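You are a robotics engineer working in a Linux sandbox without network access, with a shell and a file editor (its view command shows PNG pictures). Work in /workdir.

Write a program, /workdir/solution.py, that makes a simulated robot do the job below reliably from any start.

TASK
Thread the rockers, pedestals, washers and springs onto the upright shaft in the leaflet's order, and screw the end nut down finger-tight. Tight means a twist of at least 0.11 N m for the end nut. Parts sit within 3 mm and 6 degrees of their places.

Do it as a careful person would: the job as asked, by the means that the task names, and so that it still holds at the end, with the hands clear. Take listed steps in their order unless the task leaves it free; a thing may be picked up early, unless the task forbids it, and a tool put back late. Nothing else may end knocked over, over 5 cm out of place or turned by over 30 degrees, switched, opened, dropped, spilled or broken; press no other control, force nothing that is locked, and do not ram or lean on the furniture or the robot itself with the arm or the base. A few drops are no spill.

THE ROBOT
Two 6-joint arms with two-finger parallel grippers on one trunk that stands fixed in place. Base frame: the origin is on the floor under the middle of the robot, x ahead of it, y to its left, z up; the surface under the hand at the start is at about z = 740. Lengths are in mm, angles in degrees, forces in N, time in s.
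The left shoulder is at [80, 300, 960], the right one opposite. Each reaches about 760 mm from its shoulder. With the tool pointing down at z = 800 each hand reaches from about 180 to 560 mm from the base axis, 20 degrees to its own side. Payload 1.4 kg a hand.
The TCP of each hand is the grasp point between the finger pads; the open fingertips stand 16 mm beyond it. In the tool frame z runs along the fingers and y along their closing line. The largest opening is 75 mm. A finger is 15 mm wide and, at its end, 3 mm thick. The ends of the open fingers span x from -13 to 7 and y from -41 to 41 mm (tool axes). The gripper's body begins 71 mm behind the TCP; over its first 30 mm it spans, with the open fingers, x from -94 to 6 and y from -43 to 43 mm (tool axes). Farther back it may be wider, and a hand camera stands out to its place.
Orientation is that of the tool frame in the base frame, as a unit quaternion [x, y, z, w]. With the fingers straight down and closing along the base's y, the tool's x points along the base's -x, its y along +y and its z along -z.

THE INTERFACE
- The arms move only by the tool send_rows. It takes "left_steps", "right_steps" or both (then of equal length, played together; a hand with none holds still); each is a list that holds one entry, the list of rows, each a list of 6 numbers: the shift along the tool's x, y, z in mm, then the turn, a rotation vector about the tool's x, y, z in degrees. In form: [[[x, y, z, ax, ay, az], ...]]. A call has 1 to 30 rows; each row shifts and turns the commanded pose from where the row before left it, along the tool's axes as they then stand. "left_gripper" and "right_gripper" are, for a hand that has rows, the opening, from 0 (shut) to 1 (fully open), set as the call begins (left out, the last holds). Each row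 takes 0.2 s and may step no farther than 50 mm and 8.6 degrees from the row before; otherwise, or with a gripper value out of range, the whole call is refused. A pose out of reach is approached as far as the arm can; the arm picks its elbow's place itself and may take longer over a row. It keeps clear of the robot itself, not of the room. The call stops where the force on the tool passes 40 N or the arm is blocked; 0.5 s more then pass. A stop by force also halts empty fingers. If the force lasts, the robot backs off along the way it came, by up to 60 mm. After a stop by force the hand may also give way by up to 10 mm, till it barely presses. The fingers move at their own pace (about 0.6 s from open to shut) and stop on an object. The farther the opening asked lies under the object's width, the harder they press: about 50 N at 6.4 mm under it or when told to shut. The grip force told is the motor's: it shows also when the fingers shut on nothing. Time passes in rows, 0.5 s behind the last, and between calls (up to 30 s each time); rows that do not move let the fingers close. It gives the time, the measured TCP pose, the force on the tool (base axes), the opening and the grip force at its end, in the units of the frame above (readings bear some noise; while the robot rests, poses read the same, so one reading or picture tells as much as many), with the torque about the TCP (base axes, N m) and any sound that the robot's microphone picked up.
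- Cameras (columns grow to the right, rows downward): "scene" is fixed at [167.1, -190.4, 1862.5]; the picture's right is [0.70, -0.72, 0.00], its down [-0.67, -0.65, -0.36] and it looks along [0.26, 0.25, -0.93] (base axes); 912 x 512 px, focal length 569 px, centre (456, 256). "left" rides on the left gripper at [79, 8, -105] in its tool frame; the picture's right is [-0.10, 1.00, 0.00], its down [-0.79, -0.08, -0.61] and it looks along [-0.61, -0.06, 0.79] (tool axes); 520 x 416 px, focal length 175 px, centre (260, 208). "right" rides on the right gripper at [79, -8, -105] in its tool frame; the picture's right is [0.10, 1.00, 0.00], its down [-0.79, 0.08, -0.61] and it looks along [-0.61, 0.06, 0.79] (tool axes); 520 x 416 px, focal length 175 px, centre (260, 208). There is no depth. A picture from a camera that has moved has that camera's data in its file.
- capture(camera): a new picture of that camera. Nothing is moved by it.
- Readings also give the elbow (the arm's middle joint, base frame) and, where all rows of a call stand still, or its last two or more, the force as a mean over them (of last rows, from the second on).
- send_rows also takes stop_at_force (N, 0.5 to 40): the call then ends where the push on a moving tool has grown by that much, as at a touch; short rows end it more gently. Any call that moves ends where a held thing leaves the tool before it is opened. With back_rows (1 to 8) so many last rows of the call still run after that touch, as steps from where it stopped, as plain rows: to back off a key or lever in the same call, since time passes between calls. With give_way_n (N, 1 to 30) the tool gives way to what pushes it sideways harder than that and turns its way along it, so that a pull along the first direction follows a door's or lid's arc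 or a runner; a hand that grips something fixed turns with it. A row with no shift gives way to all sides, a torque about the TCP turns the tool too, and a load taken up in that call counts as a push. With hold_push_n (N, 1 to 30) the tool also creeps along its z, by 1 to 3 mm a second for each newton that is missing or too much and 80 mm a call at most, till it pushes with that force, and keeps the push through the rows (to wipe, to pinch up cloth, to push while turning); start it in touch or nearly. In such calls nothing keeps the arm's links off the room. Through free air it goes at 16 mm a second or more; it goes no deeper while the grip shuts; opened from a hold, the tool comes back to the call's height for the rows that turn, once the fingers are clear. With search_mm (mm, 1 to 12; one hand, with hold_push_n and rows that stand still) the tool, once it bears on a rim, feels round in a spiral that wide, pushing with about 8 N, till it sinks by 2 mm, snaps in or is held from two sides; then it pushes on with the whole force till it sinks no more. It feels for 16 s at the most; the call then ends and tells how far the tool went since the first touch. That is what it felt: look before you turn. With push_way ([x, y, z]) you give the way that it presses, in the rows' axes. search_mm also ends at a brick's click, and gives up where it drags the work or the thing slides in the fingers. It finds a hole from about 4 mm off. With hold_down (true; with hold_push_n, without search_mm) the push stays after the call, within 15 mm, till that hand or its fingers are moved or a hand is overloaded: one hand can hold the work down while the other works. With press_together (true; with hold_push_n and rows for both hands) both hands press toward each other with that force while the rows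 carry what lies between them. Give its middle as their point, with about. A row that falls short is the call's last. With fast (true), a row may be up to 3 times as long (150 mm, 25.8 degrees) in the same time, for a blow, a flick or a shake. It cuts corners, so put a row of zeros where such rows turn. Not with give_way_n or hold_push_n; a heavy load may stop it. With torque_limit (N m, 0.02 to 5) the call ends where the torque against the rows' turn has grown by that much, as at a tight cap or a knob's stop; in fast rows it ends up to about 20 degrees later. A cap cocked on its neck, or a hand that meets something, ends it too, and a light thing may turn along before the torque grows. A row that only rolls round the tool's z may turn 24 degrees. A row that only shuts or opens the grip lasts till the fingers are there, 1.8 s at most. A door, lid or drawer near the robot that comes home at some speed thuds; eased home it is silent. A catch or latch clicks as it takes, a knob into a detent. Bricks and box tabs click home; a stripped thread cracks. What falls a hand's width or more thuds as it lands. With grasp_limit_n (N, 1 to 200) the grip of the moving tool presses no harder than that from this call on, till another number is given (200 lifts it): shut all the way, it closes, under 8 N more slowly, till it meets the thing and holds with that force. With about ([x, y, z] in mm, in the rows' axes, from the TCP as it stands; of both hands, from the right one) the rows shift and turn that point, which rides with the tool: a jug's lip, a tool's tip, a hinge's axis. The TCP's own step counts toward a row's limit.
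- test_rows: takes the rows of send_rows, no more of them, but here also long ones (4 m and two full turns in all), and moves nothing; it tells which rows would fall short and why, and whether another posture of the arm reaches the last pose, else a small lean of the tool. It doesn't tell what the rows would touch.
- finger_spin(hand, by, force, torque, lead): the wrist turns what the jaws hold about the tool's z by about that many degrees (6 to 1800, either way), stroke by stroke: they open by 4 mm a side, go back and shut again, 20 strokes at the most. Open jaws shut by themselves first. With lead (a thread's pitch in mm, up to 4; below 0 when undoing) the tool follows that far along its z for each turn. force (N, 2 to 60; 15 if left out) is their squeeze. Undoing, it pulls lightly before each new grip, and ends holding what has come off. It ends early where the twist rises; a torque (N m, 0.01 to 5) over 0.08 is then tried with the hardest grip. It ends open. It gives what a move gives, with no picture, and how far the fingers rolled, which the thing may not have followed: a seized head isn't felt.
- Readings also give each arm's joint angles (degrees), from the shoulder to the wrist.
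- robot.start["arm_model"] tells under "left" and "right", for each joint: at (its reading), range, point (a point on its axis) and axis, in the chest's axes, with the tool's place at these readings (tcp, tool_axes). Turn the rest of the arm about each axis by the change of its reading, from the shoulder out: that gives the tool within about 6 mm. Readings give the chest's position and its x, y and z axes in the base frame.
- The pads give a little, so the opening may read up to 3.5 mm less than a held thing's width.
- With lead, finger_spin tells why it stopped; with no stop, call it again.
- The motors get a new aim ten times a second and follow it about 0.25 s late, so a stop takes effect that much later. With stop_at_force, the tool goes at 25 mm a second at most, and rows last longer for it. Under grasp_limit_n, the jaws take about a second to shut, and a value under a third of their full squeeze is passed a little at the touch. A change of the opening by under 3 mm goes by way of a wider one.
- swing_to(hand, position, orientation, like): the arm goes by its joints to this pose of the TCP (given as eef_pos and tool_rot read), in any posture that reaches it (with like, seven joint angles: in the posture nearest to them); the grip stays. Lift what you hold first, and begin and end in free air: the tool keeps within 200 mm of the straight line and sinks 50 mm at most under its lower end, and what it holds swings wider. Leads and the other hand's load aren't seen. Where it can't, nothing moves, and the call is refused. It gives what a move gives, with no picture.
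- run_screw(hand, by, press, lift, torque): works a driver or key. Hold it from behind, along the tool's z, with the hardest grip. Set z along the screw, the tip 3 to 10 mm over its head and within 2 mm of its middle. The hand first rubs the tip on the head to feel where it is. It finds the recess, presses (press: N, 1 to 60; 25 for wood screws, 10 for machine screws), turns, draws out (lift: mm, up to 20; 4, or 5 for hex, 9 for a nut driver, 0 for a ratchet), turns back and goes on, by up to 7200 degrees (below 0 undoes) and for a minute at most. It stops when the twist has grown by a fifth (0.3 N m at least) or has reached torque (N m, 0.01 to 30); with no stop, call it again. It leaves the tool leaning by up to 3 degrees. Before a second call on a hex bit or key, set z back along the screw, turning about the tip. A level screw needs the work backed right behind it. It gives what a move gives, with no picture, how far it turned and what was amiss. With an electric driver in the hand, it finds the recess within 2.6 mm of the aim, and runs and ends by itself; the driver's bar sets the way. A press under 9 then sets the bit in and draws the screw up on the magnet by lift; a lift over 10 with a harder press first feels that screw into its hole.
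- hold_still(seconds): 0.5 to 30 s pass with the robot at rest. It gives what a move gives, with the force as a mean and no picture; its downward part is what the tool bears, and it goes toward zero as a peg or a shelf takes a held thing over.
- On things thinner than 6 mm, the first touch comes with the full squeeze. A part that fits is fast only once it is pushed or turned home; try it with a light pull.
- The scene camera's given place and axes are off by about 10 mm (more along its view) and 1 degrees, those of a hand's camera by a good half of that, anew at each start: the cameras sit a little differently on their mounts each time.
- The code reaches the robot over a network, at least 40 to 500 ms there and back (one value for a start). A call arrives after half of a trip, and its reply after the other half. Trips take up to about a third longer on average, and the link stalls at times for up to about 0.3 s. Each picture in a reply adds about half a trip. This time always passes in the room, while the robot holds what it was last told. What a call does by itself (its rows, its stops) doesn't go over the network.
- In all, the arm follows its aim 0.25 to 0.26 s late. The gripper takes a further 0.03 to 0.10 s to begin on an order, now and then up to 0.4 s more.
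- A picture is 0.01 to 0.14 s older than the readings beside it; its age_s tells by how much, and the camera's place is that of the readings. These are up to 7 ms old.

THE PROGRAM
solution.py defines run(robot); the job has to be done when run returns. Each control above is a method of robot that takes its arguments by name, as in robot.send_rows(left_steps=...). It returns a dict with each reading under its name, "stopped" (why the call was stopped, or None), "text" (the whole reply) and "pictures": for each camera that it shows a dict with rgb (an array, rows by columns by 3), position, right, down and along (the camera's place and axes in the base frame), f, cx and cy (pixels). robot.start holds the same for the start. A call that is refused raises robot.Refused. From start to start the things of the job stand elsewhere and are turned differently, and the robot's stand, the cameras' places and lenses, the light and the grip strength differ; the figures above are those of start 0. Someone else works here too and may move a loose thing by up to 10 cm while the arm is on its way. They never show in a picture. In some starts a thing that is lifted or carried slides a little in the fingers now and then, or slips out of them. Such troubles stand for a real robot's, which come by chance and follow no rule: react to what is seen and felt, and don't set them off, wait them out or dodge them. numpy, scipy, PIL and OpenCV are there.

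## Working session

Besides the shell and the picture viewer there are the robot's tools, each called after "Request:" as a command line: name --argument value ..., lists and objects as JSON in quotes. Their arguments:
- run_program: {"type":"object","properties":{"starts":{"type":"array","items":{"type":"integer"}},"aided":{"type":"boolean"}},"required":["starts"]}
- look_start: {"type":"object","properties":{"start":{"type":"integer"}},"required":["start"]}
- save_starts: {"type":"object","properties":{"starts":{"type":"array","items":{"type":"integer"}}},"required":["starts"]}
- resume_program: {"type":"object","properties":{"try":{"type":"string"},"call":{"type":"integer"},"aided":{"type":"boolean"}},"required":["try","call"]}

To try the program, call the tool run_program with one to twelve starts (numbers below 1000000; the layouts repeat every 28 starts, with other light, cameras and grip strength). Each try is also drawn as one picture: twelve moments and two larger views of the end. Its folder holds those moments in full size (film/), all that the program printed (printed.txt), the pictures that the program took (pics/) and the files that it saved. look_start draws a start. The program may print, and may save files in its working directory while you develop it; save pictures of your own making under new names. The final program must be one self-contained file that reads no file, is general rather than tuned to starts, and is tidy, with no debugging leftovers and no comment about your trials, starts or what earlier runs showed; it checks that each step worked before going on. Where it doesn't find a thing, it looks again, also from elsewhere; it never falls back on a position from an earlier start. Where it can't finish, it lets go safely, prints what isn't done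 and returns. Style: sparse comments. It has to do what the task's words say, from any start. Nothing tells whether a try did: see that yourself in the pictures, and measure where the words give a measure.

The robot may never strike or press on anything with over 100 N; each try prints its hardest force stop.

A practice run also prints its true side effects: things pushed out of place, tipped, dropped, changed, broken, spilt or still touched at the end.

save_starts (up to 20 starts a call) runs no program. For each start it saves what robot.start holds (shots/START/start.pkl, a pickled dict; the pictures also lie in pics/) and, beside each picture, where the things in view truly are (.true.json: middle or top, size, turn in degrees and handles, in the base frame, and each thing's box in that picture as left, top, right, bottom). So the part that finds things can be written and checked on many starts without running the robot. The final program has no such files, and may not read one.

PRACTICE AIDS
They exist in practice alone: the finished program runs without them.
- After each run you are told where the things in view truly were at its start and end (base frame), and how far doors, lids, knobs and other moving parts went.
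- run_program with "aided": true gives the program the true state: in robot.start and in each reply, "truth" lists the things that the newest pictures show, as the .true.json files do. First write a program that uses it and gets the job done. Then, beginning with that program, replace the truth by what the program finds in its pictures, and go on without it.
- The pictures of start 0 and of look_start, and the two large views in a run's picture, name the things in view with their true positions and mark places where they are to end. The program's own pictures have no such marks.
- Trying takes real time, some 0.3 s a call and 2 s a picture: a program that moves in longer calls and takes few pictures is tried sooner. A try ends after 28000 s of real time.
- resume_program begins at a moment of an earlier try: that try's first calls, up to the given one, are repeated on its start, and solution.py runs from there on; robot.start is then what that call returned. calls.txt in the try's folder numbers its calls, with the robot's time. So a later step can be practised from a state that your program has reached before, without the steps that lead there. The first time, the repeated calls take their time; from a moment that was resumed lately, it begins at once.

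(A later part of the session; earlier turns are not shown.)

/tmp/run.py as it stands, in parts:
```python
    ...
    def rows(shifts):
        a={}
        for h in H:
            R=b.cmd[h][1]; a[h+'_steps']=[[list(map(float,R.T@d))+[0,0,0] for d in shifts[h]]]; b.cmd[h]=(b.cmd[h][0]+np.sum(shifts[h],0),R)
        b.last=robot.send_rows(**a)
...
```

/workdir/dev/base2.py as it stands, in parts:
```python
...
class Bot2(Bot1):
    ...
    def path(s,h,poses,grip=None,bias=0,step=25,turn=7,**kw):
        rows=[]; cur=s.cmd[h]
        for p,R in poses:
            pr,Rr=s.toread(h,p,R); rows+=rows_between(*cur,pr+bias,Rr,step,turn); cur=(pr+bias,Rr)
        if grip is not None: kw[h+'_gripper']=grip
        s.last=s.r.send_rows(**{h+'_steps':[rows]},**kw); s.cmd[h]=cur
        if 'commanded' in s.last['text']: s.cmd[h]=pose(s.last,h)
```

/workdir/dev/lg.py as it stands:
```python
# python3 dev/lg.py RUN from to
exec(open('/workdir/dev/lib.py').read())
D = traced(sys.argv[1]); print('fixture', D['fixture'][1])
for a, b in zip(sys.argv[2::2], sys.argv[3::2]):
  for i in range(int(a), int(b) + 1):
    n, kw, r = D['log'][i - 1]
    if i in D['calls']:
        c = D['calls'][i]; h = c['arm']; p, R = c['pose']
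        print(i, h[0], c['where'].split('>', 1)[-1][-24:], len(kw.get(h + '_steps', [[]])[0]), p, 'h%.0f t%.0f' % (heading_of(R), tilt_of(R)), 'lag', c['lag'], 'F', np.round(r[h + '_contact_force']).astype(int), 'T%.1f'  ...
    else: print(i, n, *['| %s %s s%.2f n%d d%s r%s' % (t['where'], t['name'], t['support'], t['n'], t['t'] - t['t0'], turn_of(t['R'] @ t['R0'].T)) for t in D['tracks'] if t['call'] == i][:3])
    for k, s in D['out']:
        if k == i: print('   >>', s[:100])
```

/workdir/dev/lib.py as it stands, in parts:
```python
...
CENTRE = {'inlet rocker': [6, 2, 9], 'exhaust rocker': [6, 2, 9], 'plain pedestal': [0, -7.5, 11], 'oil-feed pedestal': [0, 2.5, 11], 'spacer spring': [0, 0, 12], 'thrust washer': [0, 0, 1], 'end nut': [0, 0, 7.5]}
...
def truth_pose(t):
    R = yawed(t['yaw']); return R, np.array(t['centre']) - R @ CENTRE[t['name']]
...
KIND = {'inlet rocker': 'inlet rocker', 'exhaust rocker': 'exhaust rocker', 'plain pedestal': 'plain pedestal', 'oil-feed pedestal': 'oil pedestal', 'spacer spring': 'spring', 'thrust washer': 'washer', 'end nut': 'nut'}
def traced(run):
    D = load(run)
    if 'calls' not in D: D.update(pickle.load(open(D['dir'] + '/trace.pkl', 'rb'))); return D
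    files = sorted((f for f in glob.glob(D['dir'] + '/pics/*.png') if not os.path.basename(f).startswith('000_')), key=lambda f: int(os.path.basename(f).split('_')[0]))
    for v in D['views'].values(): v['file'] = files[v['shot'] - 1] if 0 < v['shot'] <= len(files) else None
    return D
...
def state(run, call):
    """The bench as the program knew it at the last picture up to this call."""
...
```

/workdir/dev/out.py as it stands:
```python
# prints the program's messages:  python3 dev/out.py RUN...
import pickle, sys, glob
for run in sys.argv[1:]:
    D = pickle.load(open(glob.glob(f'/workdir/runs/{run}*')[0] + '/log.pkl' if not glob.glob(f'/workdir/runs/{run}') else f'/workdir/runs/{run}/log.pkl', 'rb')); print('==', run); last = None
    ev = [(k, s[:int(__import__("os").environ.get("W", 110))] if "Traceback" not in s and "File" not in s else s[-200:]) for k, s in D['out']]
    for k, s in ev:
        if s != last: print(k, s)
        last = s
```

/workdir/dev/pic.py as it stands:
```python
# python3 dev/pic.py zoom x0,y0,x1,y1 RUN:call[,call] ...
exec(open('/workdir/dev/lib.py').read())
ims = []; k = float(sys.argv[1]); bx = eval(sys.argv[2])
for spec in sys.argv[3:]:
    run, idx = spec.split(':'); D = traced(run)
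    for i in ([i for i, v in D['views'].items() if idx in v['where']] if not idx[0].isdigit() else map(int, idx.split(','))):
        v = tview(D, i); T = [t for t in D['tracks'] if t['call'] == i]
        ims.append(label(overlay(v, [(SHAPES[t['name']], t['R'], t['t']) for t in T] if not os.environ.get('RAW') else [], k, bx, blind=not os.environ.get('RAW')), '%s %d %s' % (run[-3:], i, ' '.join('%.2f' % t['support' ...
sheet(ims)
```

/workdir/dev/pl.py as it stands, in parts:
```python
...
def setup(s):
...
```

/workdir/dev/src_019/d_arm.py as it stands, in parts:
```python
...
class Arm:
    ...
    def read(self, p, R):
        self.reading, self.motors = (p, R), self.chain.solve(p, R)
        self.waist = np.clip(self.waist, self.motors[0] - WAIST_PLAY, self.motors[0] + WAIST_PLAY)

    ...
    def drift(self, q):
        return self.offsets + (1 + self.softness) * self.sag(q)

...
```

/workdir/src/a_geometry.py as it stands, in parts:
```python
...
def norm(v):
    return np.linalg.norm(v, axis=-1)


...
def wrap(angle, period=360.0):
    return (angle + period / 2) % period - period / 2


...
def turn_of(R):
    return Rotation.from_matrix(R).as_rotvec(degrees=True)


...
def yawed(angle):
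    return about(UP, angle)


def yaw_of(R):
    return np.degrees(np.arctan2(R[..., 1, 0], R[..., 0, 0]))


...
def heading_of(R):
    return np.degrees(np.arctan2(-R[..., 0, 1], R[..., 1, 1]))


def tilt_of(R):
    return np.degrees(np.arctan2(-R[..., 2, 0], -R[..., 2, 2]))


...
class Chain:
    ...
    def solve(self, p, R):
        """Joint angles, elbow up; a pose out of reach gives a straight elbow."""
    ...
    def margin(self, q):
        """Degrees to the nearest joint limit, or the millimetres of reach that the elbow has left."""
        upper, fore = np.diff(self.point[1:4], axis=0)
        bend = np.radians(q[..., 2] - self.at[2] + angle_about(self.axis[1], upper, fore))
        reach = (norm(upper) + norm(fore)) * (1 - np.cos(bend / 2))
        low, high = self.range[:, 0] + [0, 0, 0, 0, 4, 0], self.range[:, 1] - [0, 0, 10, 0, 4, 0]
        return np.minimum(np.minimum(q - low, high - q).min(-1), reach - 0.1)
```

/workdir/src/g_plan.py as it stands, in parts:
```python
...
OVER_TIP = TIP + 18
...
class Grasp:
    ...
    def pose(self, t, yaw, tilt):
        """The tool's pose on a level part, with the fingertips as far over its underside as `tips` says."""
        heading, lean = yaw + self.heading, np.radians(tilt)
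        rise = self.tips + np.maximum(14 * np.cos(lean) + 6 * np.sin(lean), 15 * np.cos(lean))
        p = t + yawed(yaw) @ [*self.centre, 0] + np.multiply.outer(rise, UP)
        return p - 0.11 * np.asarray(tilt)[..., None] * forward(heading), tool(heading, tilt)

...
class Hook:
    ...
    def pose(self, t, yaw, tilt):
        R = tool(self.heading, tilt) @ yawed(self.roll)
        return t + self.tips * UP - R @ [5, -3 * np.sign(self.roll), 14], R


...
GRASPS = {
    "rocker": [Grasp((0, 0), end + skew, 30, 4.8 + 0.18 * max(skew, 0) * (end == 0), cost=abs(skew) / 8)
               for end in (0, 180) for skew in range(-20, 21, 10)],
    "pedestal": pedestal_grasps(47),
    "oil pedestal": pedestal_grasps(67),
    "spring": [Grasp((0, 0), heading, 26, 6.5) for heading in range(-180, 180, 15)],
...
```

Request:
run_program --starts '[17,3,21]' --aided true

```text
start 17: the program ran to its end; ended at 1758 s after 996 calls; force stops 0; side effects: none; picture: runs/021_start17/film.png
truly, at the start (base frame, mm): inlet rocker middle [367.0, 189.0, 749.0], turned 112.0 degrees; plain pedestal middle [588.0, -230.0, 751.0], turned -41.0 degrees; exhaust rocker middle [421.0, 359.0, 749.0], turned 2.0 degrees; thrust washer middle [494.0, -254.0, 757.0], turned -90.0 degrees; spacer spring middle [629.0, 119.0, 752.0], turned -14.0 degrees; thrust washer middle [495.0, -202.0, 757.0], turned -90.0 degrees; inlet rocker middle [564.0, 234.0, 749.0], turned -167.0 degrees; oil-feed pedestal middle [695.0, 7.0, 751.0], turned -107.0 degrees; exhaust rocker middle [404.0, 5.0, 749.0], turned -38.0 degrees; thrust washer middle [495.0, -150.0, 757.0], turned -90.0 degrees; spacer spring middle [405.0, 285.0, 752.0], turned -152.0 degrees; thrust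 washer middle [495.0, -98.0, 757.0], turned -90.0 degrees; inlet rocker middle [450.0, 177.0, 749.0], turned 72.0 degrees; plain pedestal middle [632.0, -78.0, 751.0], turned 90.0 degrees; exhaust rocker middle [427.0, 475.0, 749.0], turned -167.0 degrees; thrust washer middle [495.0, -46.0, 757.0], turned -100.0 degrees
truly, at the end (base frame, mm): inlet rocker middle [522.0, 101.0, 785.0], turned -91.0 degrees; plain pedestal middle [513.0, 105.0, 805.0], turned -88.0 degrees; exhaust rocker middle [522.0, 100.0, 912.0], turned -91.0 degrees; spacer spring middle [520.0, 106.0, 935.0], turned -15.0 degrees; inlet rocker middle [522.0, 100.0, 872.0], turned -92.0 degrees; oil-feed pedestal middle [523.0, 105.0, 892.0], turned -90.0 degrees; exhaust rocker middle [522.0, 100.0, 825.0], turned -91.0 degrees; thrust washer middle [520.0, 105.0, 922.0], turned -85.0 degrees; thrust washer middle [520.0, 105.0, 1009.0], turned -169.0 degrees; inlet rocker middle [522.0, 100.0, 958.0], turned -91.0 degrees; plain pedestal middle [512.0, 105.0, 978.0], turned -90.0 degrees; exhaust rocker middle [522.0, 100.0, 998.0], turned -91.0 degrees; thrust washer middle [520.0, 105.0, 948.0], turned -97.0 degrees; end nut middle [520.0, 105.0, 1019.0], turned 45.0 degrees; idler pulley middle [213.0, -660.0, 820.0], turned -90.0 degrees; press bed pin middle [327.0, -660.0, 689.0], turned -90.0 degrees
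calls 996 cpu 101 stack 17 troubles 2

start 3: the program ran to its end; ended at 1108 s after 739 calls; force stops 1, the hardest at 40 N; side effects: none; picture: runs/021_start3/film.png
truly, at the start (base frame, mm): inlet rocker middle [410.0, 5.0, 749.0], turned -139.0 degrees; plain pedestal middle [477.0, -371.0, 751.0], turned -105.0 degrees; exhaust rocker middle [711.0, 156.0, 749.0], turned 88.0 degrees; thrust washer middle [545.0, -354.0, 757.0], turned -90.0 degrees; spacer spring middle [627.0, -275.0, 752.0], turned -40.0 degrees; thrust washer middle [545.0, -302.0, 757.0], turned -90.0 degrees; inlet rocker middle [497.0, 264.0, 749.0], turned -21.0 degrees; oil-feed pedestal middle [728.0, -177.0, 751.0], turned -176.0 degrees; exhaust rocker middle [505.0, 418.0, 749.0], turned 88.0 degrees; thrust washer middle [546.0, -249.0, 757.0], turned -96.0 degrees; spacer spring middle [486.0, 129.0, 752.0], turned -175.0 degrees; thrust washer middle [545.0, -198.0, 757.0], turned -90.0 degrees; inlet rocker middle [396.0, 157.0, 749.0], turned 173.0 degrees; plain pedestal middle [459.0, -102.0, 751.0], turned 116.0 degrees; exhaust rocker middle [627.0, 136.0, 749.0], turned -22.0 degrees; thrust washer middle [545.0, -146.0, 757.0], turned -90.0 degrees
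truly, at the end (base frame, mm): inlet rocker middle [572.0, 0.0, 872.0], turned -91.0 degrees; plain pedestal middle [562.0, 5.0, 805.0], turned -89.0 degrees; exhaust rocker middle [572.0, 1.0, 974.0], turned -90.0 degrees; spacer spring middle [646.0, -110.0, 752.0], turned -54.0 degrees; thrust washer middle [570.0, 5.0, 835.0], turned -110.0 degrees; inlet rocker middle [572.0, 0.0, 785.0], turned -89.0 degrees; oil-feed pedestal middle [573.0, 5.0, 892.0], turned -91.0 degrees; exhaust rocker middle [572.0, 0.0, 825.0], turned -91.0 degrees; inlet rocker middle [572.0, 1.0, 934.0], turned -84.0 degrees; plain pedestal middle [562.0, 5.0, 954.0], turned -91.0 degrees; exhaust rocker middle [572.0, 0.0, 912.0], turned -91.0 degrees; thrust washer middle [570.0, 5.0, 985.0], turned -120.0 degrees; end nut middle [706.0, -19.0, 747.0], turned 173.0 degrees; bronze bush middle [263.0, -760.0, 848.0], slid to 0.0 (shut 0.0, open 24.0); idler pulley middle [263.0, -760.0, 820.0], turned -90.0 degrees; press bed pin middle [377.0, -760.0, 689.0], turned -90.0 degrees
truly, parts that move: bronze bush slides from 0 (shut) to 24 (open) mm: 0 at the start, 0 to 0 on the way, 0 at the end
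calls 739 cpu 129 stack 16 troubles 25

start 21: the program ran to its end; ended at 1527 s after 890 calls; force stops 0; side effects: none; picture: runs/021_start21/film.png
truly, at the start (base frame, mm): inlet rocker middle [316.0, 94.0, 749.0], turned 129.0 degrees; plain pedestal middle [529.0, -168.0, 751.0], turned -39.0 degrees; exhaust rocker middle [425.0, 81.0, 749.0], turned 109.0 degrees; thrust washer middle [445.0, -404.0, 757.0], turned -90.0 degrees; spacer spring middle [654.0, -369.0, 752.0], turned 75.0 degrees; thrust washer middle [445.0, -352.0, 757.0], turned -90.0 degrees; inlet rocker middle [492.0, 219.0, 749.0], turned 137.0 degrees; oil-feed pedestal middle [549.0, -435.0, 751.0], turned -57.0 degrees; exhaust rocker middle [370.0, -161.0, 749.0], turned -44.0 degrees; thrust washer middle [445.0, -300.0, 757.0], turned -90.0 degrees; spacer spring middle [362.0, -361.0, 752.0], turned -2.0 degrees; thrust washer middle [445.0, -248.0, 757.0], turned -90.0 degrees; inlet rocker middle [358.0, 298.0, 749.0], turned -118.0 degrees; plain pedestal middle [647.0, -51.0, 751.0], turned -90.0 degrees; exhaust rocker middle [373.0, 192.0, 749.0], turned 12.0 degrees; thrust washer middle [445.0, -196.0, 757.0], turned -90.0 degrees
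truly, at the end (base frame, mm): inlet rocker middle [472.0, -50.0, 872.0], turned -88.0 degrees; plain pedestal middle [462.0, -45.0, 805.0], turned -89.0 degrees; exhaust rocker middle [472.0, -50.0, 998.0], turned -91.0 degrees; thrust washer middle [470.0, -45.0, 835.0], turned -65.0 degrees; spacer spring middle [469.0, -45.0, 935.0], turned -143.0 degrees; thrust washer middle [470.0, -45.0, 922.0], turned -64.0 degrees; inlet rocker middle [472.0, -49.0, 958.0], turned -92.0 degrees; oil-feed pedestal middle [472.0, -45.0, 892.0], turned -89.0 degrees; exhaust rocker middle [472.0, -50.0, 825.0], turned -90.0 degrees; thrust washer middle [470.0, -45.0, 861.0], turned -80.0 degrees; spacer spring middle [470.0, -45.0, 848.0], turned 39.0 degrees; thrust washer middle [470.0, -45.0, 948.0], turned -65.0 degrees; inlet rocker middle [472.0, -49.0, 785.0], turned -87.0 degrees; plain pedestal middle [463.0, -45.0, 978.0], turned -90.0 degrees; exhaust rocker middle [472.0, -50.0, 912.0], turned -91.0 degrees; thrust washer middle [470.0, -45.0, 1009.0], turned -65.0 degrees
calls 890 cpu 88 stack 17 troubles 0
```

```bash
cd /workdir; export OMP_NUM_THREADS=1; W=130 python3 dev/out.py 021_start3 | grep -v -E "^[0-9]+   (feel|press|low|seat|seen|stroke)" | cut -c1-135;  W=130 python3 dev/out.py 021_start17 | grep -E "trouble|take|flange|drag"
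```

```text
== 021_start3
51 missing []
51 direct inlet rocker [493.3 264.5 740. ] left 10 52.0 -4 2.5
79   inlet rocker s0.62 b0.80 [-0.4 -0.2  0. ] [0.2 0.2 0.2] -4.0 was 0.1
81   inlet rocker s0.67 b0.81 [-0.1 -0.9  0.6] [-0.2  0.  -0.5] -3.5 was -0.6
84   inlet rocker s0.64 b0.81 [-0.1 -1.2  0.5] [ 0.   0.1 -0.4] 0.1 was -0.4
88   inlet rocker s0.59 b0.86 [-0.3 -1.5  0.2] [-0.1  0.   0.5] -0.1 was 0.1
89 direct plain pedestal [ 484.1 -374.1  740. ] right 90 52.0 -2 2.5
115   plain pedestal s0.79 b0.84 [0.4 0.7 0.6] [-0.  -0.3  0.7] -0.1 was 0.1
116 direct exhaust rocker [508.9 414.4 740. ] left 0 52.0 -4 2.5
135   exhaust rocker s0.82 b0.75 [-1.2 -0.9 -0.1] [-0.1  0.  -1. ] -1.8 was 0.4
139   exhaust rocker s0.79 b0.68 [-1.3 -0.7  0.4] [-0.1 -0.1  0.5] -1.3 was -1.8
140 direct washer [ 545.9 -303.5  756. ] right 75 56.0 -8 2.5
175   washer s0.97 b0.70 [ 0.4 -1.4  0.8] [-0.1  0.1  0.5] 70.1 was 70.1
176 direct spring [485.9 129.4 740. ] left -105 52.0 -1 2.5
205   spring s0.67 b0.67 [-0.1 -1.3  1.4] [ 0.2 -0.  -0.2] 144.7 was 144.7
206 direct washer [ 545.3 -356.   756. ] right 60 56.0 -8 2.5
240   washer s0.96 b0.69 [ 0.  -0.9  1.2] [ 0.2 -0.2  0.2] 85.0 was 85.0
241 direct inlet rocker [412.5   9.3 740. ] left 20 52.0 -5 2.5
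270   inlet rocker s0.64 b0.64 [-0.4 -0.1  0.7] [ 0.2  0.2 -0.7] 5.0 was 0.1
272   inlet rocker s0.69 b0.66 [-0.4 -0.3  0.4] [-0.1  0.1  0. ] -0.3 was 0.1
276   inlet rocker s0.59 b0.64 [-0.2  0.3  1.2] [-0.2 -0.   0.4] -1.3 was -0.3
277 drag oil pedestal [ 728.3 -175.3  740. ] right -10 50.0 26 2.5
284 trouble: the oil pedestal is not where it was
284 restage oil pedestal [ 636.5 -191.6  740. ] right 180 40.0 -14 2.5
297 direct oil pedestal [ 440.4 -200.6  740. ] left 90 52.0 -1 2.5
305 trouble: the oil pedestal is not where it was
305 direct oil pedestal [ 438.8 -200.4  740. ] left 90 52.0 -7 2.5
313 trouble: the oil pedestal is not where it was
313 direct oil pedestal [ 439. -201.  740.] left 90 52.0 -13 2.5
340   t=553.8 [] stopped in row 6 (left hand): the force on the tool passed its limit at 40 N (the readings are from after the stop); 
340 trouble: the left arm stopped: stopped in row 6 (left hand): the force on the tool passed its limit at 40 N (the readings are fro
342   t=555.6 ['heard: thud'] 
344   oil pedestal s0.70 b0.76 [ 0.7 -0.4  2.8] [-0.  -0.2  0.2] 6.9 was 4.0
346   oil pedestal s0.69 b0.75 [ 0.6 -1.2  2.5] [-0.1 -0.1  0.7] 6.5 was 4.0
354   oil pedestal s0.89 b0.63 [-1.2 -2.   2.6] [0.1 0.  0.9] 5.7 was 6.6
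356   oil pedestal s0.88 b0.63 [-1.1 -2.   2.9] [0.1 0.  0.6] -0.2 was 0.6
360   oil pedestal s0.91 b0.63 [-0.6 -2.8  3.1] [ 0.  -0.3  0.4] -2.8 was -0.2
361 direct exhaust rocker [621.5 136.2 740. ] left 10 52.0 -4 2.5
390   exhaust rocker s0.74 b0.68 [0.9 1.6 1.4] [ 0.2  0.1 -1.7] -4.8 was -0.0
393   exhaust rocker s0.73 b0.66 [0.8 1.2 1.3] [ 0.  0. -2.] -1.3 was -0.5
397   exhaust rocker s0.84 b0.65 [0.2 0.9 2.4] [ 0.3 -0.   0.1] -1.1 was -1.3
398 direct washer [ 546.7 -250.1  756. ] right 75 52.0 -8 2.5
433   washer s0.98 b0.66 [1.2 1.1 0.7] [-0.  -0.1  0.9] 44.9 was 44.9
434 direct spring [ 627.9 -276.3  740. ] right 0 52.0 -4 2.5
461 trouble: the spring doesn't go onto the shaft
485 trouble: the spring doesn't go onto the shaft
503   t=751.0 ['heard: thud'] 
505   spring s0.38 b0.69 [0.9 0.5 0.8] [-0.1  0.1 -1.3] 120.2 was 120.2
506 direct washer [ 545.8 -198.8  756. ] right 60 52.0 -8 2.5
532   washer s0.25 b0.68 [1.2 1.6 0.6] [-0.3  0.4  1.2] 60.0 was 60.0
533 restage inlet rocker [401.  158.9 740. ] left 180 0.0 -10 2.5
547 direct inlet rocker [399.1 159.5 740. ] right 160 52.0 -10 2.5
571   inlet rocker s0.56 b0.62 [2.  0.5 1.5] [-0.1 -0.  -1.4] 2.9 was -0.1
573   inlet rocker s0.54 b0.63 [1.2 0.9 1.8] [-0.1 -0.1 -1.4] -12.7 was 0.2
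575   inlet rocker s0.46 b0.19 [ 0.6  2.9 -1. ] [ 0.1  0.  -2.2] -10.8 was -0.0
577 trouble: the right arm stopped: it fell short
578 trouble: no clear way for the right arm
582   inlet rocker s0.42 b0.67 [-6.2  0.7  1.2] [-0.2 -0.   0.2] -1.7 was -1.5
583 restage plain pedestal [ 452.2 -106.   740. ] left 180 30.0 -3 2.5
601 direct plain pedestal [ 441.3 -121.5  740. ] left 90 52.0 -1 2.5
620   plain pedestal s0.25 b0.53 [-0.6  0.2  2.5] [-0.1  0.1 -0.6] -14.9 was 0.1
621 drag exhaust rocker [714.2 151.  740. ] left -30 50.0 29 2.5
633 restage exhaust rocker [652.8 164.2 740. ] left 200 52.0 -22 2.5
639 trouble: the exhaust rocker has left the fingers
645 drag exhaust rocker [679.2 177.5 740. ] left -50 50.0 29 2.5
658 restage exhaust rocker [619.3 193.4 740. ] left 200 40.0 -16 2.5
672 direct exhaust rocker [477.5 200.7 740. ] right 160 52.0 -12 2.5
703   exhaust rocker s0.62 b0.41 [ 1.2 -0.1  1. ] [-0.1  0.  -1.1] -9.3 was 0.1
705   exhaust rocker s0.62 b0.43 [ 1.2 -0.8  1.1] [-0.2  0.   1.8] 3.6 was -0.3
707   exhaust rocker s0.72 b0.45 [1.3 0.5 1.1] [ 0.1 -0.1 -1.3] -3.5 was 0.6
712   exhaust rocker s0.31 b0.41 [ 1.2  1.4 -0.4] [-0.1 -0.  -1.2] -16.1 was -0.3
713 direct washer [ 545.6 -146.3  756. ] right 60 52.0 -8 2.5
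737   washer s0.16 b0.40 [ 2.3  1.  -1.1] [ 0.1 -0.3 -1.5] 59.9 was 59.9
738 drag nut [706.4 -18.8 740. ] right 60 59.0 -3 -0.5
738 trouble: no clear way for the right arm
738 drag nut [706.4 -18.8 740. ] right 60 59.0 -9 -0.5
738 trouble: no clear way for the right arm
738 drag nut [706.4 -18.8 740. ] right 60 59.0 -15 -0.5
738 trouble: no clear way for the right arm
738 drag nut [706.4 -18.8 740. ] right 60 59.0 -21 -0.5
738 trouble: no clear way for the right arm
738 drag nut [706.4 -18.8 740. ] right 60 59.0 -27 -0.5
738 trouble: no clear way for the right arm
738 drag nut [706.4 -18.8 740. ] right 60 59.0 -33 -0.5
738 trouble: no clear way for the right arm
738 drag nut [706.4 -18.8 740. ] right 60 59.0 -39 -0.5
738 trouble: no clear way for the right arm
738 drag nut [706.4 -18.8 740. ] right 60 59.0 -45 -0.5
738 trouble: no clear way for the right arm
738 drag nut [706.4 -18.8 740. ] right 60 59.0 -51 -0.5
738 trouble: no clear way for the right arm
738 drag nut [706.4 -18.8 740. ] right 60 59.0 -57 -0.5
738 trouble: no clear way for the right arm
738 drag nut [706.4 -18.8 740. ] right 60 59.0 -63 -0.5
738 trouble: no clear way for the right arm
738 drag nut [706.4 -18.8 740. ] right 60 59.0 -69 -0.5
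738 trouble: no clear way for the right arm
738 drag nut [706.4 -18.8 740. ] right 60 59.0 -75 -0.5
738 trouble: no clear way for the right arm
738 drag nut [706.4 -18.8 740. ] right 60 59.0 -81 -0.5
738 trouble: no clear way for the right arm
738 drag nut [706.4 -18.8 740. ] right 60 59.0 -87 -0.5
738 trouble: no clear way for the right arm
738 drag nut [706.4 -18.8 740. ] right 60 59.0 -93 -0.5
738 trouble: no clear way for the right arm
738 Stopped: the nut is not in its place. Not done: nut.
289 trouble: the left arm stopped: stopped in row 4 (left hand): the held thing left the tool; the commanded pose is now the measured
332 drag oil pedestal [693.5   7.6 740. ] right 40 50.0 26 2.5
520 drag inlet rocker [450.5 172.2 740. ] left -90 35.0 29 2.5
684   flange 5.6 z1021.4
965 trouble: the left arm stopped: stopped in row 1 (left hand): the held thing left the tool; the commanded pose is now the measured
```

```bash
cd /workdir; export OMP_NUM_THREADS=1; python3 dev/lg.py 021_start3 297 300 318 344 | cut -c1-175; rm -f /tmp/a.png; python3 dev/pic.py 2 140,40,400,300 021_start3:299,307,315,324,344,346
```

```text
fixture [569.9   5.1 740. ]
297 r fetch>put_down>go 5 [ 436.7 -203.5  833.4] h1 t39 lag [ 0.5 -0.4  1.4] F [ 5  1 -4] T0.1 w 75.4 
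   >> direct oil pedestal [ 440.4 -200.6  740. ] left 90 52.0 -1 2.5
298 r >hover>travel>park>sweep 9 [ 329.1 -400.6  928.7] h-20 t10 lag [1.2 1.1 1.3] F [-1  2 -2] T0.1 w 75.4 
299 l >pick>hover>travel>sweep 19 [ 441.2 -168.8  832.6] h-89 t52 lag [0.2 0.3 0.1] F [-9  8  1] T0.1 w 67.9 
300 capture | learn fixture s0.00 n0 d[0. 0. 0.] r[0. 0. 0.] | learn spring s0.89 n40 d[ 1.5 -8.9  2.6] r[0.3 0.3 0. ] | learn pedestal s0.72 n457 d[-1.8 -2.9  3.2] r[-0.3  0.
318 l fetch>pick>lower>go 3 [ 437.9 -170.9  759. ] h-89 t52 lag [-0.5  1.1 -2. ] F [-6  5  2] T0.1 w 68.0 
319 l fetch>pick>close_on>grip 1 [ 438.3 -171.4  760.1] h-90 t52 lag [-0.3  2.1 -3.1] F [-2  2  0] T0.1 w 53.5 
320 l fetch>pick>go 4 [ 432.4 -166.1  818.2] h-90 t51 lag [ 5.6 -3.2 14.1] F [-3  3 -3] T0.2 w 53.5 
321 l d>come_over>travel>sweep 14 [ 480.4    2.  1058.7] h-1 t50 lag [ 3.4  1.8 13.6] F [-2  1 -3] T0.1 w 53.5 
322 l thread>come_over>go 3 [ 534.5    2.8 1064. ] h-0 t51 lag [4.3 0.8 8.2] F [-11   8  -7] T0.1 w 53.5 
323 capture | learn fixture s0.78 n154 d[0.1 0.5 1.2] r[-0.4  0.2  0.1] | <genexpr> oil pedestal s0.14 n145 d[ 0.  -0.1  0.1] r[-0.   0.   0.7] | <genexpr> oil pedestal s0.94 
   >>   seen s0.79 [0.  2.1]
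324 l >pass_shoulder>centre>go 2 [ 533.5    7.1 1042.6] h0 t56 lag [ 3.3  0.9 14. ] F [ 5 -5  2] T0.2 w 53.5 
325 l houlder>centre>settle>go 1 [ 536.5    6.8 1042.1] h-0 t57 lag [ 2.4  0.2 14.4] F [-4  4 -5] T0.1 w 53.5 
326 l houlder>centre>settle>go 1 [ 536.7    7.4 1041.8] h-0 t58 lag [ 2.5  0.2 14.6] F [ 2 -3  0] T0.1 w 53.5 
327 l thread>pass_shoulder>go 5 [ 536.4    7.3 1022.2] h-0 t58 lag [ 2.9  0.2 10.1] F [ 2 -3  2] T0.0 w 53.5 
   >>   low 1008.2
328 l s_shoulder>feel>touch>go 2 [ 536.8    6.3 1021. ] h-1 t57 lag [14.1 -0.9 11.7] F [-12   8  -5] T0.1 w 53.5 
329 l s_shoulder>feel>touch>go 4 [ 534.7    5.5 1015.7] h-0 t59 lag [-8.4  1.9 16.3] F [10 -6  0] T0.3 w 53.5 
   >>   feel 0.2 1.3 z1002.0
330 l s_shoulder>feel>touch>go 3 [ 536.     7.7 1015.7] h-1 t58 lag [ 1.5 10.7 16.4] F [ 1 -3 -4] T0.0 w 53.5 
331 l s_shoulder>feel>touch>go 4 [ 536.3    1.  1026. ] h0 t59 lag [ 2.4 -6.6  6.3] F [-7  8 -4] T0.1 w 53.5 
   >>   feel -0.2 5.6 z1012.2
332 l >pass_shoulder>centre>go 2 [ 535.8    1.7 1026.2] h-0 t59 lag [1.7 0.7 6.1] F [ 3 -4  1] T0.1 w 53.5 
333 l houlder>centre>settle>go 1 [ 533.4    4.4 1024.8] h0 t58 lag [ 4.  -0.1  7.6] F [-2  2 -3] T0.0 w 53.5 
334 l houlder>centre>settle>go 1 [ 535.2    4.1 1024.6] h-0 t58 lag [ 4.1 -0.3  7.8] F [-3  4 -3] T0.1 w 53.5 
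335 l d>pass_shoulder>press>go 5 [ 536.8    5.9 1022.4] h1 t59 lag [  3.3  -0.1 -10.2] F [-1 -2  5] T0.1 w 53.5 
   >>   press 1009.1 [1.5 2.3]
336 l d>pass_shoulder>press>go 3 [ 536.2    4.9 1022.6] h1 t60 lag [  1.8  -2.5 -11.9] F [-1 -1  5] T0.0 w 53.5 
   >>   press 1009.4 [0.9 1.4]
337 l d>pass_shoulder>press>go 3 [ 535.3    3.4 1022. ] h1 t60 lag [  0.6  -4.4 -12.8] F [-1  2  3] T0.1 w 53.5 
   >>   press 1008.8 [ 0. -0.]
338 l d>pass_shoulder>press>go 3 [ 534.3    4.8 1019.2] h1 t60 lag [ -0.5  -2.9 -11.6] F [ 1 -1  2] T0.1 w 53.5 
   >>   press 1006.4 [-0.9  1.3]
339 l thread>slide_down>go 11 [ 538.4    3.6 1001.9] h3 t68 lag [  3.2   1.8 -91.5] F [-22   6  20] T0.4 w 53.5 
340 l thread>slide_down>go 7 [ 537.2    5.5 1010. ] h4 t68 lag [   4.4   -0.2 -132.9] F [ 0 -1  4] T0.5 w 53.5 stopped in row 6 (left
   >>   t=553.8 [] stopped in row 6 (left hand): the force on the tool passed its limit at 40 N (the readi
   >> trouble: the left arm stopped: stopped in row 6 (left hand): the force on the tool passed its limit 
341 l recover>release>let_go 1 [ 537.1    4.5 1010.2] h4 t68 lag [-0.1  0.7 -0.2] F [-2  0  5] T0.4 w 53.5 
342 l over>release>let_go>grip 1 [ 536.8    2.1 1007.2] h3 t68 lag [-0.3  2.3  2.7] F [-2  0  2] T0.1 w 74.9 
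   >>   t=555.6 ['heard: thud'] 
343 l recover>release>go 2 [ 537.9   -0.6 1018.2] h2 t67 lag [-1.9  1.7 14.9] F [ 0 -1 -2] T0.1 w 74.9 
344 capture | sight assembly s0.76 n262 d[1.2 0.4 2.8] r[-0.3  0.1 -0. ] | sight oil pedestal s0.31 n286 d[ 0.  -0.3  0. ] r[ 0.4 -0.1 -1.8] | sight oil pedestal s0.25 n272 d[
   >>   oil pedestal s0.70 b0.76 [ 0.7 -0.4  2.8] [-0.  -0.2  0.2] 6.9 was 4.0Traceback (most recent call last):
  File "/workdir/dev/pic.py", line 7, in <module>
    v = tview(D, i); T = [t for t in D['tracks'] if t['call'] == i]
  File "<string>", line 61, in tview
KeyError: 299
```

```bash
cd /workdir; export OMP_NUM_THREADS=1; cat > /tmp/s.py <<'E'
exec(open('/workdir/dev/lib.py').read())
D=traced('021_start3')
for t in D['tracks']:
    if t['call'] in (300,308,316,323) and t['name']=='oil pedestal': print(t['call'],t['where'],'s%.2f'%t['support'],t['n'],t['t0'],t['t']-t['t0'],turn_of(t['R']@t['R0'].T))
for i in (297,300,308,316,323,327,331,338,339):
    r=D['log'][i-1][2]; print(i,[(truth_pose(t)[1],t['yaw'],t['tilt']) for t in r['truth'] if 'oil' in t['name']], D['calls'].get(i,{}).get('load',[0,0,0]) and D['calls'].get(i,{}).get('load',[0,0,0])[2])
E
python3 /tmp/s.py; rm -f /tmp/a.png; python3 dev/pic.py 2 140,40,400,300 021_start3:300,316,323
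```

```text
300 learn s0.38 256 [ 440.4 -200.6  740. ] [-2.9 -2.   0. ] [-0.4  0.1  0.6]
300 hover s0.37 255 [ 440.4 -200.6  740. ] [-2.5 -2.5 -0. ] [-0.3  0.1  0.8]
308 learn s0.39 251 [ 438.8 -200.4  740. ] [-0.8 -3.1  0.6] [-0.3 -0.1 -0.5]
308 hover s0.37 248 [ 438.8 -200.4  740. ] [-0.8 -3.9  0.5] [-0.2 -0.  -1. ]
316 learn s0.36 255 [ 439. -201.  740.] [-0.7 -1.8  0.7] [-0.2  0.  -0.1]
316 hover s0.36 256 [ 439. -201.  740.] [-0.8 -2.5  0.6] [-0.1  0.1 -0.7]
323 <genexpr> s0.14 145 [ 565.     2.2 1044.4] [ 0.  -0.1  0.1] [-0.   0.   0.7]
323 <genexpr> s0.94 147 [ 565.     2.2 1044.4] [ 1.6 -0.   2.4] [0.1 5.7 0. ]
297 [(array([ 439. , -200.5,  740. ]), -179.0, 0)] None
300 [(array([ 439. , -200.5,  740. ]), -179.0, 0)] 0
308 [(array([ 439. , -200.5,  740. ]), -179.0, 0)] 0
316 [(array([ 439. , -200.5,  740. ]), -179.0, 0)] 0
323 [(array([ 568.5,   -0. , 1047. ]), -90.0, 1)] 0
327 [(array([ 568.5,    5. , 1008. ]), -90.0, 7)] [ 570.6    7.1 1008.2]
331 [(array([ 569.5,    1. , 1013. ]), -89.0, 8)] [ 570.5    1.2 1012.2]
338 [(array([ 567.5,    5. , 1008. ]), -89.0, 9)] [ 568.9    5.2 1006.4]
339 [(array([ 568.5,    4.9, 1002. ]), -87.0, 13)] [574.4   5.2 993.7]
```

View /tmp/a.png

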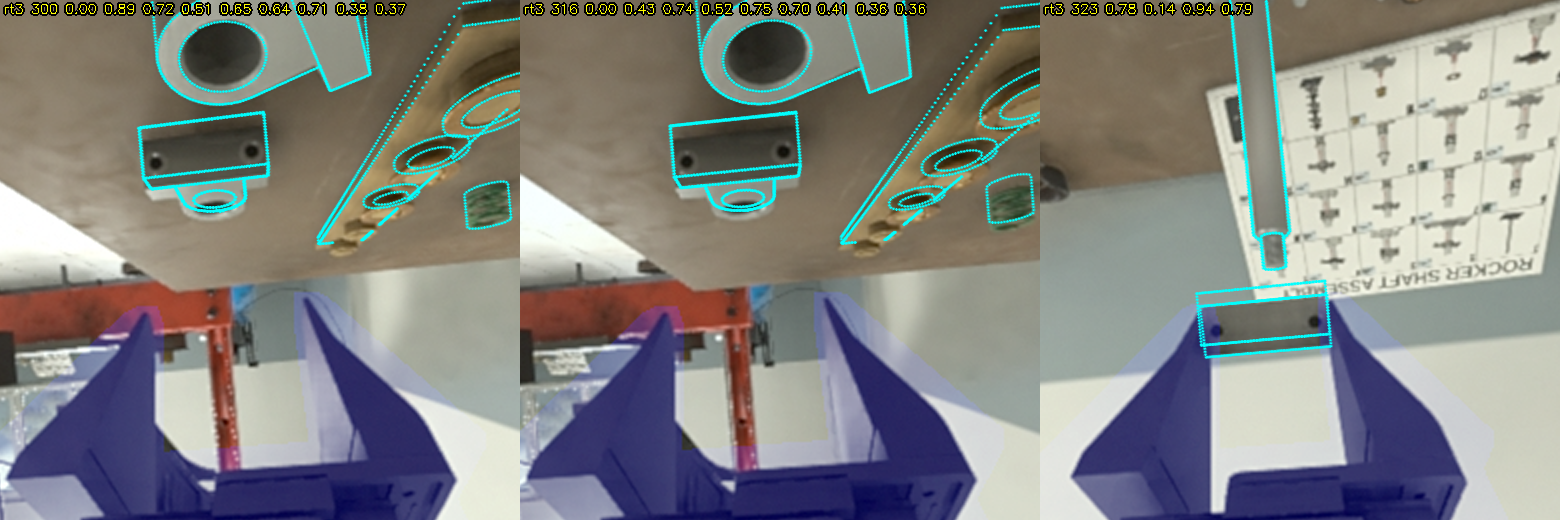

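```bash
cd /workdir; export OMP_NUM_THREADS=1; cat > dev/hl.py <<'E'
# calls with the held part's true and believed place about the shaft:  python3 dev/hl.py RUN a b
exec(open('/workdir/dev/lib.py').read())
D = traced(sys.argv[1]); ax = D['fixture'][1] * [1, 1, 0]; last = None
for a, b in zip(sys.argv[2::2], sys.argv[3::2]):
  for i in range(int(a), int(b) + 1):
    n, kw, r = D['log'][i - 1]; c = D['calls'].get(i)
    if c:
        h = c['arm']; p, R = c['pose']; L = c['load']; s = ''
        if L: last = L
        if last:
            T = [t for t in r.get('truth') or [] if t['name'] in CENTRE and KIND[t['name']] == last[0]]
            T = min(T, key=lambda t: norm(truth_pose(t)[1] - last[2]), default=None)
            s = ('est %s' % (L[2] - ax) if L else '') + (' true %s t%d y%d' % (truth_pose(T)[1] - ax, T['tilt'], T['yaw']) if T else '')
        print(i, h[0], '>'.join(c['where'].split('>')[-3:])[-18:], 'h%.0f t%.0f' % (heading_of(R), tilt_of(R)), 'lag', c['lag'].round(), 'w', r[h + '_gripper_width'], s)
    else: print(i, n, *['| %s s%.2f d%s r%s' % (t['name'], t['support'], t['t'] - t['t0'], turn_of(t['R'] @ t['R0'].T)) for t in D['tracks'] if t['call'] == i and t['where'] != 'learn'][:3])
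    for k, s in D['out']:
        if k == i: print('   >>', s[:70])
E
python3 dev/hl.py 021_start3 435 461 | cut -c1-190;  rm -f /tmp/a.png; python3 - <<'E'
exec(open('/workdir/dev/lib.py').read())
D=traced('021_start3'); print([i for i in D['views'] if 434<i<506])
E
```

```text
435 r hover>travel>sweep h1 t52 lag [-3.  1. -3.] w 39.8 
436 capture | spring s0.74 d[-1.5 -0.4 -1.2] r[ 0.   0.1 -0. ]
437 r pick>lower>go h1 t52 lag [-3.  1. -1.] w 39.8 
438 r pick>lower>go h0 t52 lag [-2.  2. -0.] w 39.8 
439 r pick>close_on>grip h1 t52 lag [-3.  2. -1.] w 24.8 
440 r fetch>pick>go h0 t51 lag [2. 1. 8.] w 24.8 est [  52.5 -283.8  805.1] true [  52.1 -282.1  805. ] t1 y-41
441 r _over>travel>sweep h29 t51 lag [-6.  4.  8.] w 24.3 est [ -40.7  -32.9 1044.1] true [ -41.9  -31.1 1041. ] t1 y-14
442 r hread>come_over>go h30 t51 lag [-2.  6.  5.] w 24.3 est [   2.7   -7.4 1046.5] true [   3.1   -4.1 1057. ] t1 y-14
443 capture | spring s0.67 d[-0.2  0.5 -0.8] r[-0.1  0.1  0. ] | spring s0.87 d[-2.2 -0.3  1.8] r[ 5.3 -9.2 -0. ] | fixture s0.75 d[-2.1 -2.1 -0. ] r[ 0.2 -0.  -0. ]
   >>   seen s0.75 [-0.  -1.4]
444 r shoulder>centre>go h30 t42 lag [-4.  4.  2.] w 24.3 est [ -21.5  -19.8 1019.9] true [ -21.9  -18.1 1012. ] t11 y-14
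445 r centre>settle>go h30 t41 lag [ 7. 12.  5.] w 24.3 est [ -22.2  -20.3 1016.5] true [ -22.9  -19.1 1010. ] t11 y-14
446 r centre>settle>go h30 t41 lag [ 6. 11.  5.] w 24.3 est [ -21.6  -20.1 1016.4] true [ -21.9  -18.1 1010. ] t11 y-14
447 r d>pass_shoulder>go h30 t42 lag [  2.   2. -11.] w 24.3 est [ -17.   -14.8 1016.8] true [ -16.9  -14.1 1000. ] t12 y-14
   >>   low 1016.8
448 r feel>touch>go h30 t41 lag [  8.   5. -10.] w 24.3 est [ -20.3  -16.6 1010. ] true [ -16.9  -14.1 1001. ] t13 y-14
449 r feel>touch>go h30 t42 lag [  3.   3. -12.] w 24.3 est [ -21.7  -17.3 1023.3] true [ -14.9  -13.1 1022. ] t10 y-14
   >>   feel -26.0 27.6 z1023.3
450 r feel>touch>go h30 t42 lag [ 0.  2. -3.] w 24.3 est [ -29.    -7.9 1020.5] true [ -21.9   -2.1 1025. ] t10 y-14
451 r feel>touch>go h30 t41 lag [2. 2. 4.] w 24.3 est [ -19.   -27.2 1013.4] true [  -8.9  -20.1 1041. ] t7 y-14
   >>   feel 9.7 12.0 z1013.4
452 r d>pass_shoulder>go h30 t42 lag [-0.  1. -3.] w 24.3 est [ -21.6  -18.  1020.7] true [ -21.9  -17.1 1015. ] t10 y-14
   >>   low 1020.7
453 r feel>touch>go h30 t42 lag [ 1.  1. -7.] w 24.3 est [ -19.3  -16.  1018.4] true [ -18.9  -15.1 1013. ] t10 y-14
454 r feel>touch>go h30 t43 lag [-4. -2. -5.] w 24.3 est [ -28.3  -20.9 1022.9] true [-34.9 -24.1 993. ] t13 y-14
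   >>   feel 1.9 8.3 z1022.9
455 r feel>touch>go h30 t41 lag [1. 3. 1.] w 24.3 est [ -31.6   -9.2 1017.4] true [ -25.9   -5.1 1030. ] t9 y-14
456 r feel>touch>go h30 t42 lag [-0.  0. -2.] w 24.3 est [ -18.6  -26.9 1019.8] true [ -18.9  -26.1 1013. ] t11 y-14
   >>   feel 9.9 11.9 z1019.8
457 r d>pass_shoulder>go h30 t42 lag [-1.  1. -1.] w 24.3 est [ -23.4  -18.7 1019.1] true [ -22.9  -18.1 1013. ] t11 y-14
   >>   low 1019.1
458 r feel>touch>go h30 t42 lag [-2.  2. -3.] w 24.3 est [ -18.4  -15.6 1016.5] true [ -16.9  -14.1 1010. ] t11 y-14
459 r feel>touch>go h30 t43 lag [-3. -1. -7.] w 24.3 est [ -31.7  -22.8 1025.5] true [-36.9 -25.1 998. ] t12 y-14
   >>   feel 6.1 9.0 z1025.5
460 r feel>touch>go h30 t40 lag [1. 3. 5.] w 24.3 est [ -31.4   -9.3 1013.5] true [ -24.9   -4.1 1030. ] t9 y-14
461 r feel>touch>go h30 t42 lag [ 0. -1. -3.] w 24.3 est [ -19.2  -26.  1020.7] true [ -18.9  -25.1 1015. ] t11 y-14
   >>   feel 9.7 10.9 z1020.7
   >> trouble: the spring doesn't go onto the shaft
[436, 443, 467, 491, 505]
```

```bash
cd /workdir; export OMP_NUM_THREADS=1; cat > dev/inhand.py <<'E'
# how the held part truly moves in the hand during carries:  python3 dev/inhand.py RUN...
exec(open('/workdir/dev/lib.py').read())
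for run in sys.argv[1:]:
    D = traced(os.path.basename(run)); rows = []; n = 0; first = None
    for i in sorted(D['calls']):
        c = D['calls'][i]; L = c.get('load'); r = D['log'][i - 1][2]
        if not L: first = None; continue
        if not any(w in c['where'] for w in ('pick>go', 'come_over', 'put_down>travel')): continue
        T = [t for t in r.get('truth') or [] if t['name'] in CENTRE and KIND[t['name']] == L[0] and norm(truth_pose(t)[1] - L[2]) < 25]
        if not T: continue
        t = T[0]; H = yawed(heading_of(c['pose'][1])); d = H.T @ (truth_pose(t)[1] - L[2]); dt = t['tilt'] - np.degrees(np.arccos(min(1, L[1][2, 2]))); n += 'pick>go' in c['where']
        dy = wrap(t['yaw'] - yaw_of(L[1])) if 'rocker' in L[0] or 'ped' in L[0] else 0
        w = r[c['arm'] + '_gripper_width']
        if w > 10 and (abs(dt) > 3 or norm(d) > 6 or abs(dy) > 4): rows.append('%d %s %s d%s tilt %d dyaw %.0f w%.1f' % (i, L[0][:9], c['where'][-12:], d, t['tilt'], dy, w))
    print(os.path.basename(run), n); print('\n'.join('   ' + r for r in rows))
E
python3 dev/inhand.py runs/01[789]* runs/021* 2>&1 | cut -c1-120
```

```text
017_start0 3

017_start11 2

018_start1 3

018_start11 3
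   60 inlet roc come_over>go d[ 1.5  1.6 -4.5] tilt 6 dyaw 0 w29.0
   61 inlet roc er>settle>go d[ 1.8  1.4 -4.4] tilt 5 dyaw 0 w29.0
   62 inlet roc er>settle>go d[ 1.2  1.7 -4.9] tilt 5 dyaw 0 w29.0
018_start15 3

018_start19 3

019_start17 13
   417 washer come_over>go d[ -3.1   2.5 -17.3] tilt 2 dyaw 0 w30.1
019_start27 21
   539 exhaust r travel>sweep d[-3.9  1.   5. ] tilt 3 dyaw -2 w29.1
   540 exhaust r come_over>go d[-3.8  1.   4.8] tilt 2 dyaw -2 w29.1
019_start3 20
   478 washer come_over>go d[2.  0.9 9.4] tilt 2 dyaw 0 w30.0
   507 spring come_over>go d[ 3.5  2.4 17.9] tilt 3 dyaw 0 w24.6
   697 exhaust r come_over>go d[-0.   0.7  6.8] tilt 1 dyaw -1 w28.6
019_start7 21
   56 inlet roc travel>sweep d[3.1 2.8 4.5] tilt 2 dyaw -0 w29.2
   57 inlet roc come_over>go d[3.  3.6 6. ] tilt 2 dyaw -1 w29.2
   111 plain ped travel>sweep d[-2.4  5.7 -6.8] tilt 1 dyaw -0 w53.4
   112 plain ped come_over>go d[-1.9  5.1 -5.3] tilt 1 dyaw -0 w53.4
   323 oil pedes travel>sweep d[-2.5  4.1 -6. ] tilt 2 dyaw -1 w53.3
   324 oil pedes come_over>go d[-2.8  4.4 -4.1] tilt 2 dyaw -1 w53.3
   509 washer travel>sweep d[4.  4.5 0.4] tilt 1 dyaw 0 w30.9
   610 plain ped etch>pick>go d[ 3.8  0.9 -1. ] tilt 2 dyaw 9 w46.8
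   611 plain ped travel>sweep d[ 3.   0.7 -2.6] tilt 1 dyaw 8 w46.8
   628 plain ped travel>sweep d[-2.2  4.2 -6.4] tilt 2 dyaw -0 w53.5
   629 plain ped come_over>go d[-1.9  2.6 -5.2] tilt 1 dyaw -1 w53.5
021_start17 21
   110 plain ped travel>sweep d[-0.8  2.9 -7. ] tilt 6 dyaw -0 w53.5
   111 plain ped come_over>go d[-1.4  3.3 -5.1] tilt 5 dyaw -0 w53.5
021_start21 22

021_start3 20
   442 spring come_over>go d[ 1.9  2.6 10.5] tilt 1 dyaw 0 w24.3
   463 spring sweep>anchor d[ 6.3  0.7 -1.6] tilt 10 dyaw 0 w24.3
   464 spring sweep>anchor d[ 6.7  0.7 -0.4] tilt 8 dyaw 0 w24.3
   465 spring travel>sweep d[ 9.   1.3 17.6] tilt 10 dyaw 0 w24.3
   466 spring come_over>go d[ 9.2  0.9 21.8] tilt 6 dyaw 0 w24.3
   487 spring sweep>anchor d[ 1.   0.5 -5.8] tilt 11 dyaw 0 w24.3
   488 spring sweep>anchor d[ 1.4  1.3 -5.3] tilt 11 dyaw 0 w24.3
   489 spring travel>sweep d[ 0.7  0.9 -6.4] tilt 12 dyaw 0 w24.3
   490 spring come_over>go d[ 2.3  0.8 -5.7] tilt 11 dyaw 0 w24.3
   556 inlet roc come_over>go d[-0.3  0.8 15.4] tilt 1 dyaw -1 w28.6
```

```bash
cd /workdir; export OMP_NUM_THREADS=1; cat > /tmp/s.py <<'E'
exec(open('/workdir/dev/lib.py').read())
rows=[]
for run in ['019_start3','019_start17','019_start27','021_start3','021_start17']:
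    D = traced(run)
    for i in sorted(D['calls']):
        c = D['calls'][i]; L = c.get('load'); r = D['log'][i - 1][2]
        if not L or not any(w in c['where'] for w in ('come_over>go','centre>go','come_over>travel>sweep')): continue
        T = [t for t in r.get('truth') or [] if t['name'] in CENTRE and KIND[t['name']] == L[0] and norm(truth_pose(t)[1] - L[2]) < 30]
        if not T: continue
        d = truth_pose(T[0])[1] - L[2]; q=np.array(r[c['arm']+'_joint angles'])
        rows.append((q[3],d[2],run,i,c['arm'][0],c['where'][-14:],q))
rows.sort(key=lambda r:r[0])
for lo,hi in ((0,25),(25,30),(30,35),(35,40),(40,45),(45,50),(50,60),(60,80),(80,200)):
    d=np.array([r[1] for r in rows if lo<=r[0]<hi]); 
    if len(d): print(lo,hi,len(d),'mean %.1f sd %.1f max %.1f'%(d.mean(),d.std(),np.abs(d).max()))
for r in rows:
    if abs(r[1])>7 and r[0]>22: print(*r[2:], '%.1f'%r[1])
E
python3 /tmp/s.py
```

```text
0 25 11 mean -0.3 sd 10.2 max 21.8
25 30 2 mean 5.8 sd 12.2 max 17.9
30 35 9 mean 3.3 sd 8.9 max 17.3
35 40 35 mean -0.8 sd 1.7 max 4.8
40 45 45 mean -1.0 sd 1.3 max 5.1
45 50 33 mean -1.1 sd 1.6 max 3.8
50 60 77 mean -1.0 sd 1.0 max 3.3
60 80 78 mean -0.9 sd 1.5 max 7.0
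80 200 12 mean -0.2 sd 0.7 max 1.4
021_start3 465 r r>travel>sweep [30.7 47.2  0.  24.8 70.8 91.  -1.5] 17.6
019_start3 507 r d>come_over>go [31.  49.   0.  26.2 56.4 91.6 -1.1] 17.9
021_start3 442 r d>come_over>go [30.5 46.8  0.  30.5 53.6 91.4 -1.3] 10.5
021_start3 556 r d>come_over>go [28.6 47.5  0.  30.7 55.1 81.6 -8.8] 15.4
019_start17 417 r d>come_over>go [40.8 45.9  0.  32.4 45.6 82.5 -8. ] -17.3
019_start3 478 r d>come_over>go [28.4 46.1  0.  33.1 51.4 81.3 -9.1] 9.4
```

```bash
cd /workdir; export OMP_NUM_THREADS=1; cat > /tmp/s.py <<'E'
exec(open('/workdir/dev/pl.py').read().split("if __name__")[0])
print([(s,)+tuple(setup(s).fixture.t[:2].round().astype(int).tolist()) for s in range(28)])
D,b=state('021_start3',443); print([a.error.round(1) for a in b.arms])
g=GRASPS['spring'][12]; print(g)
for y in (5,):
  for a in b.arms:
    for tilt in (52,56,58):
        hs=a.side*np.arange(-70.,1,10); p,R=g.pose(np.array([570,y,OVER_TIP+6]),hs,tilt); q=a.solve(p,R)
        print(y,a.name,tilt,a.margin(q),a.chain.margin(q-a.drift(q)))
E
python3 /tmp/s.py
```

```text
[(0, 470, 55), (1, 470, 5), (2, 470, 105), (3, 570, 5), (4, 520, 5), (5, 570, -45), (6, 520, 105), (7, 470, 55), (8, 470, -45), (9, 520, 5), (10, 470, 5), (11, 470, 5), (12, 470, -45), (13, 520, 105), (14, 470, 55), (15, 470, 55), (16, 520, 55), (17, 520, 105), (18, 470, 155), (19, 520, 5), (20, 520, 5), (21, 470, -45), (22, 470, 55), (23, 470, 5), (24, 520, -95), (25, 520, 105), (26, 470, 55), (27, 570, 5)]
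[array([ -0.1,   0.2,  -0.4,   1.9,   0.2,  -2.2,   5.7,  -2.2,  -1.1,  11.3,   4.9, -13.4,  -0.6,  -0.3,  -0. ,  -0.3]), array([-0.1, -0. ,  0.2, -2.4, -1. ,  1.8, -8.7, -4.2,  0.7,  0. ,  6.6, -5.3,  0.1,  0.5, -0.1, -0.4])]
Grasp(centre=(0, 0), heading=0, width=26, tips=6.5, tilts=(0, 15, 30, 40, 44, 48, 50, 52, 56), threads=True, cost=0.0)
5 left 52 [-0.1  0.7 12.9 20.2 22.6 20.1 12.6  0.3] [-0.1  0.8 13.3 20.7 23.1 20.6 13.1  0.4]
5 left 56 [-0.1 16.8 29.9 37.6 40.2 37.5 29.6 16.4] [-0.1 17.3 30.5 38.4 40.9 38.2 30.2 16.8]
5 left 58 [ 5.8 24.8 38.3 46.3 48.9 46.2 38.  24.4] [ 6.  25.4 39.  47.1 49.7 47.  38.7 25. ]
5 right 52 [-0.1 -0.1 -0.1  4.6  6.7  3.8 -0.1 -0.1] [-0.1 -0.1 -0.1  4.6  6.6  3.8 -0.1 -0.1]
5 right 56 [-0.1  1.9 14.5 21.9 24.1 21.1 12.8 -0.1] [-0.1  1.9 14.5 21.9 24.1 21.  12.8 -0.1]
5 right 58 [-0.1  9.9 22.9 30.5 32.8 29.6 21.2  7.3] [-0.1  9.9 22.9 30.5 32.7 29.6 21.1  7.3]
```

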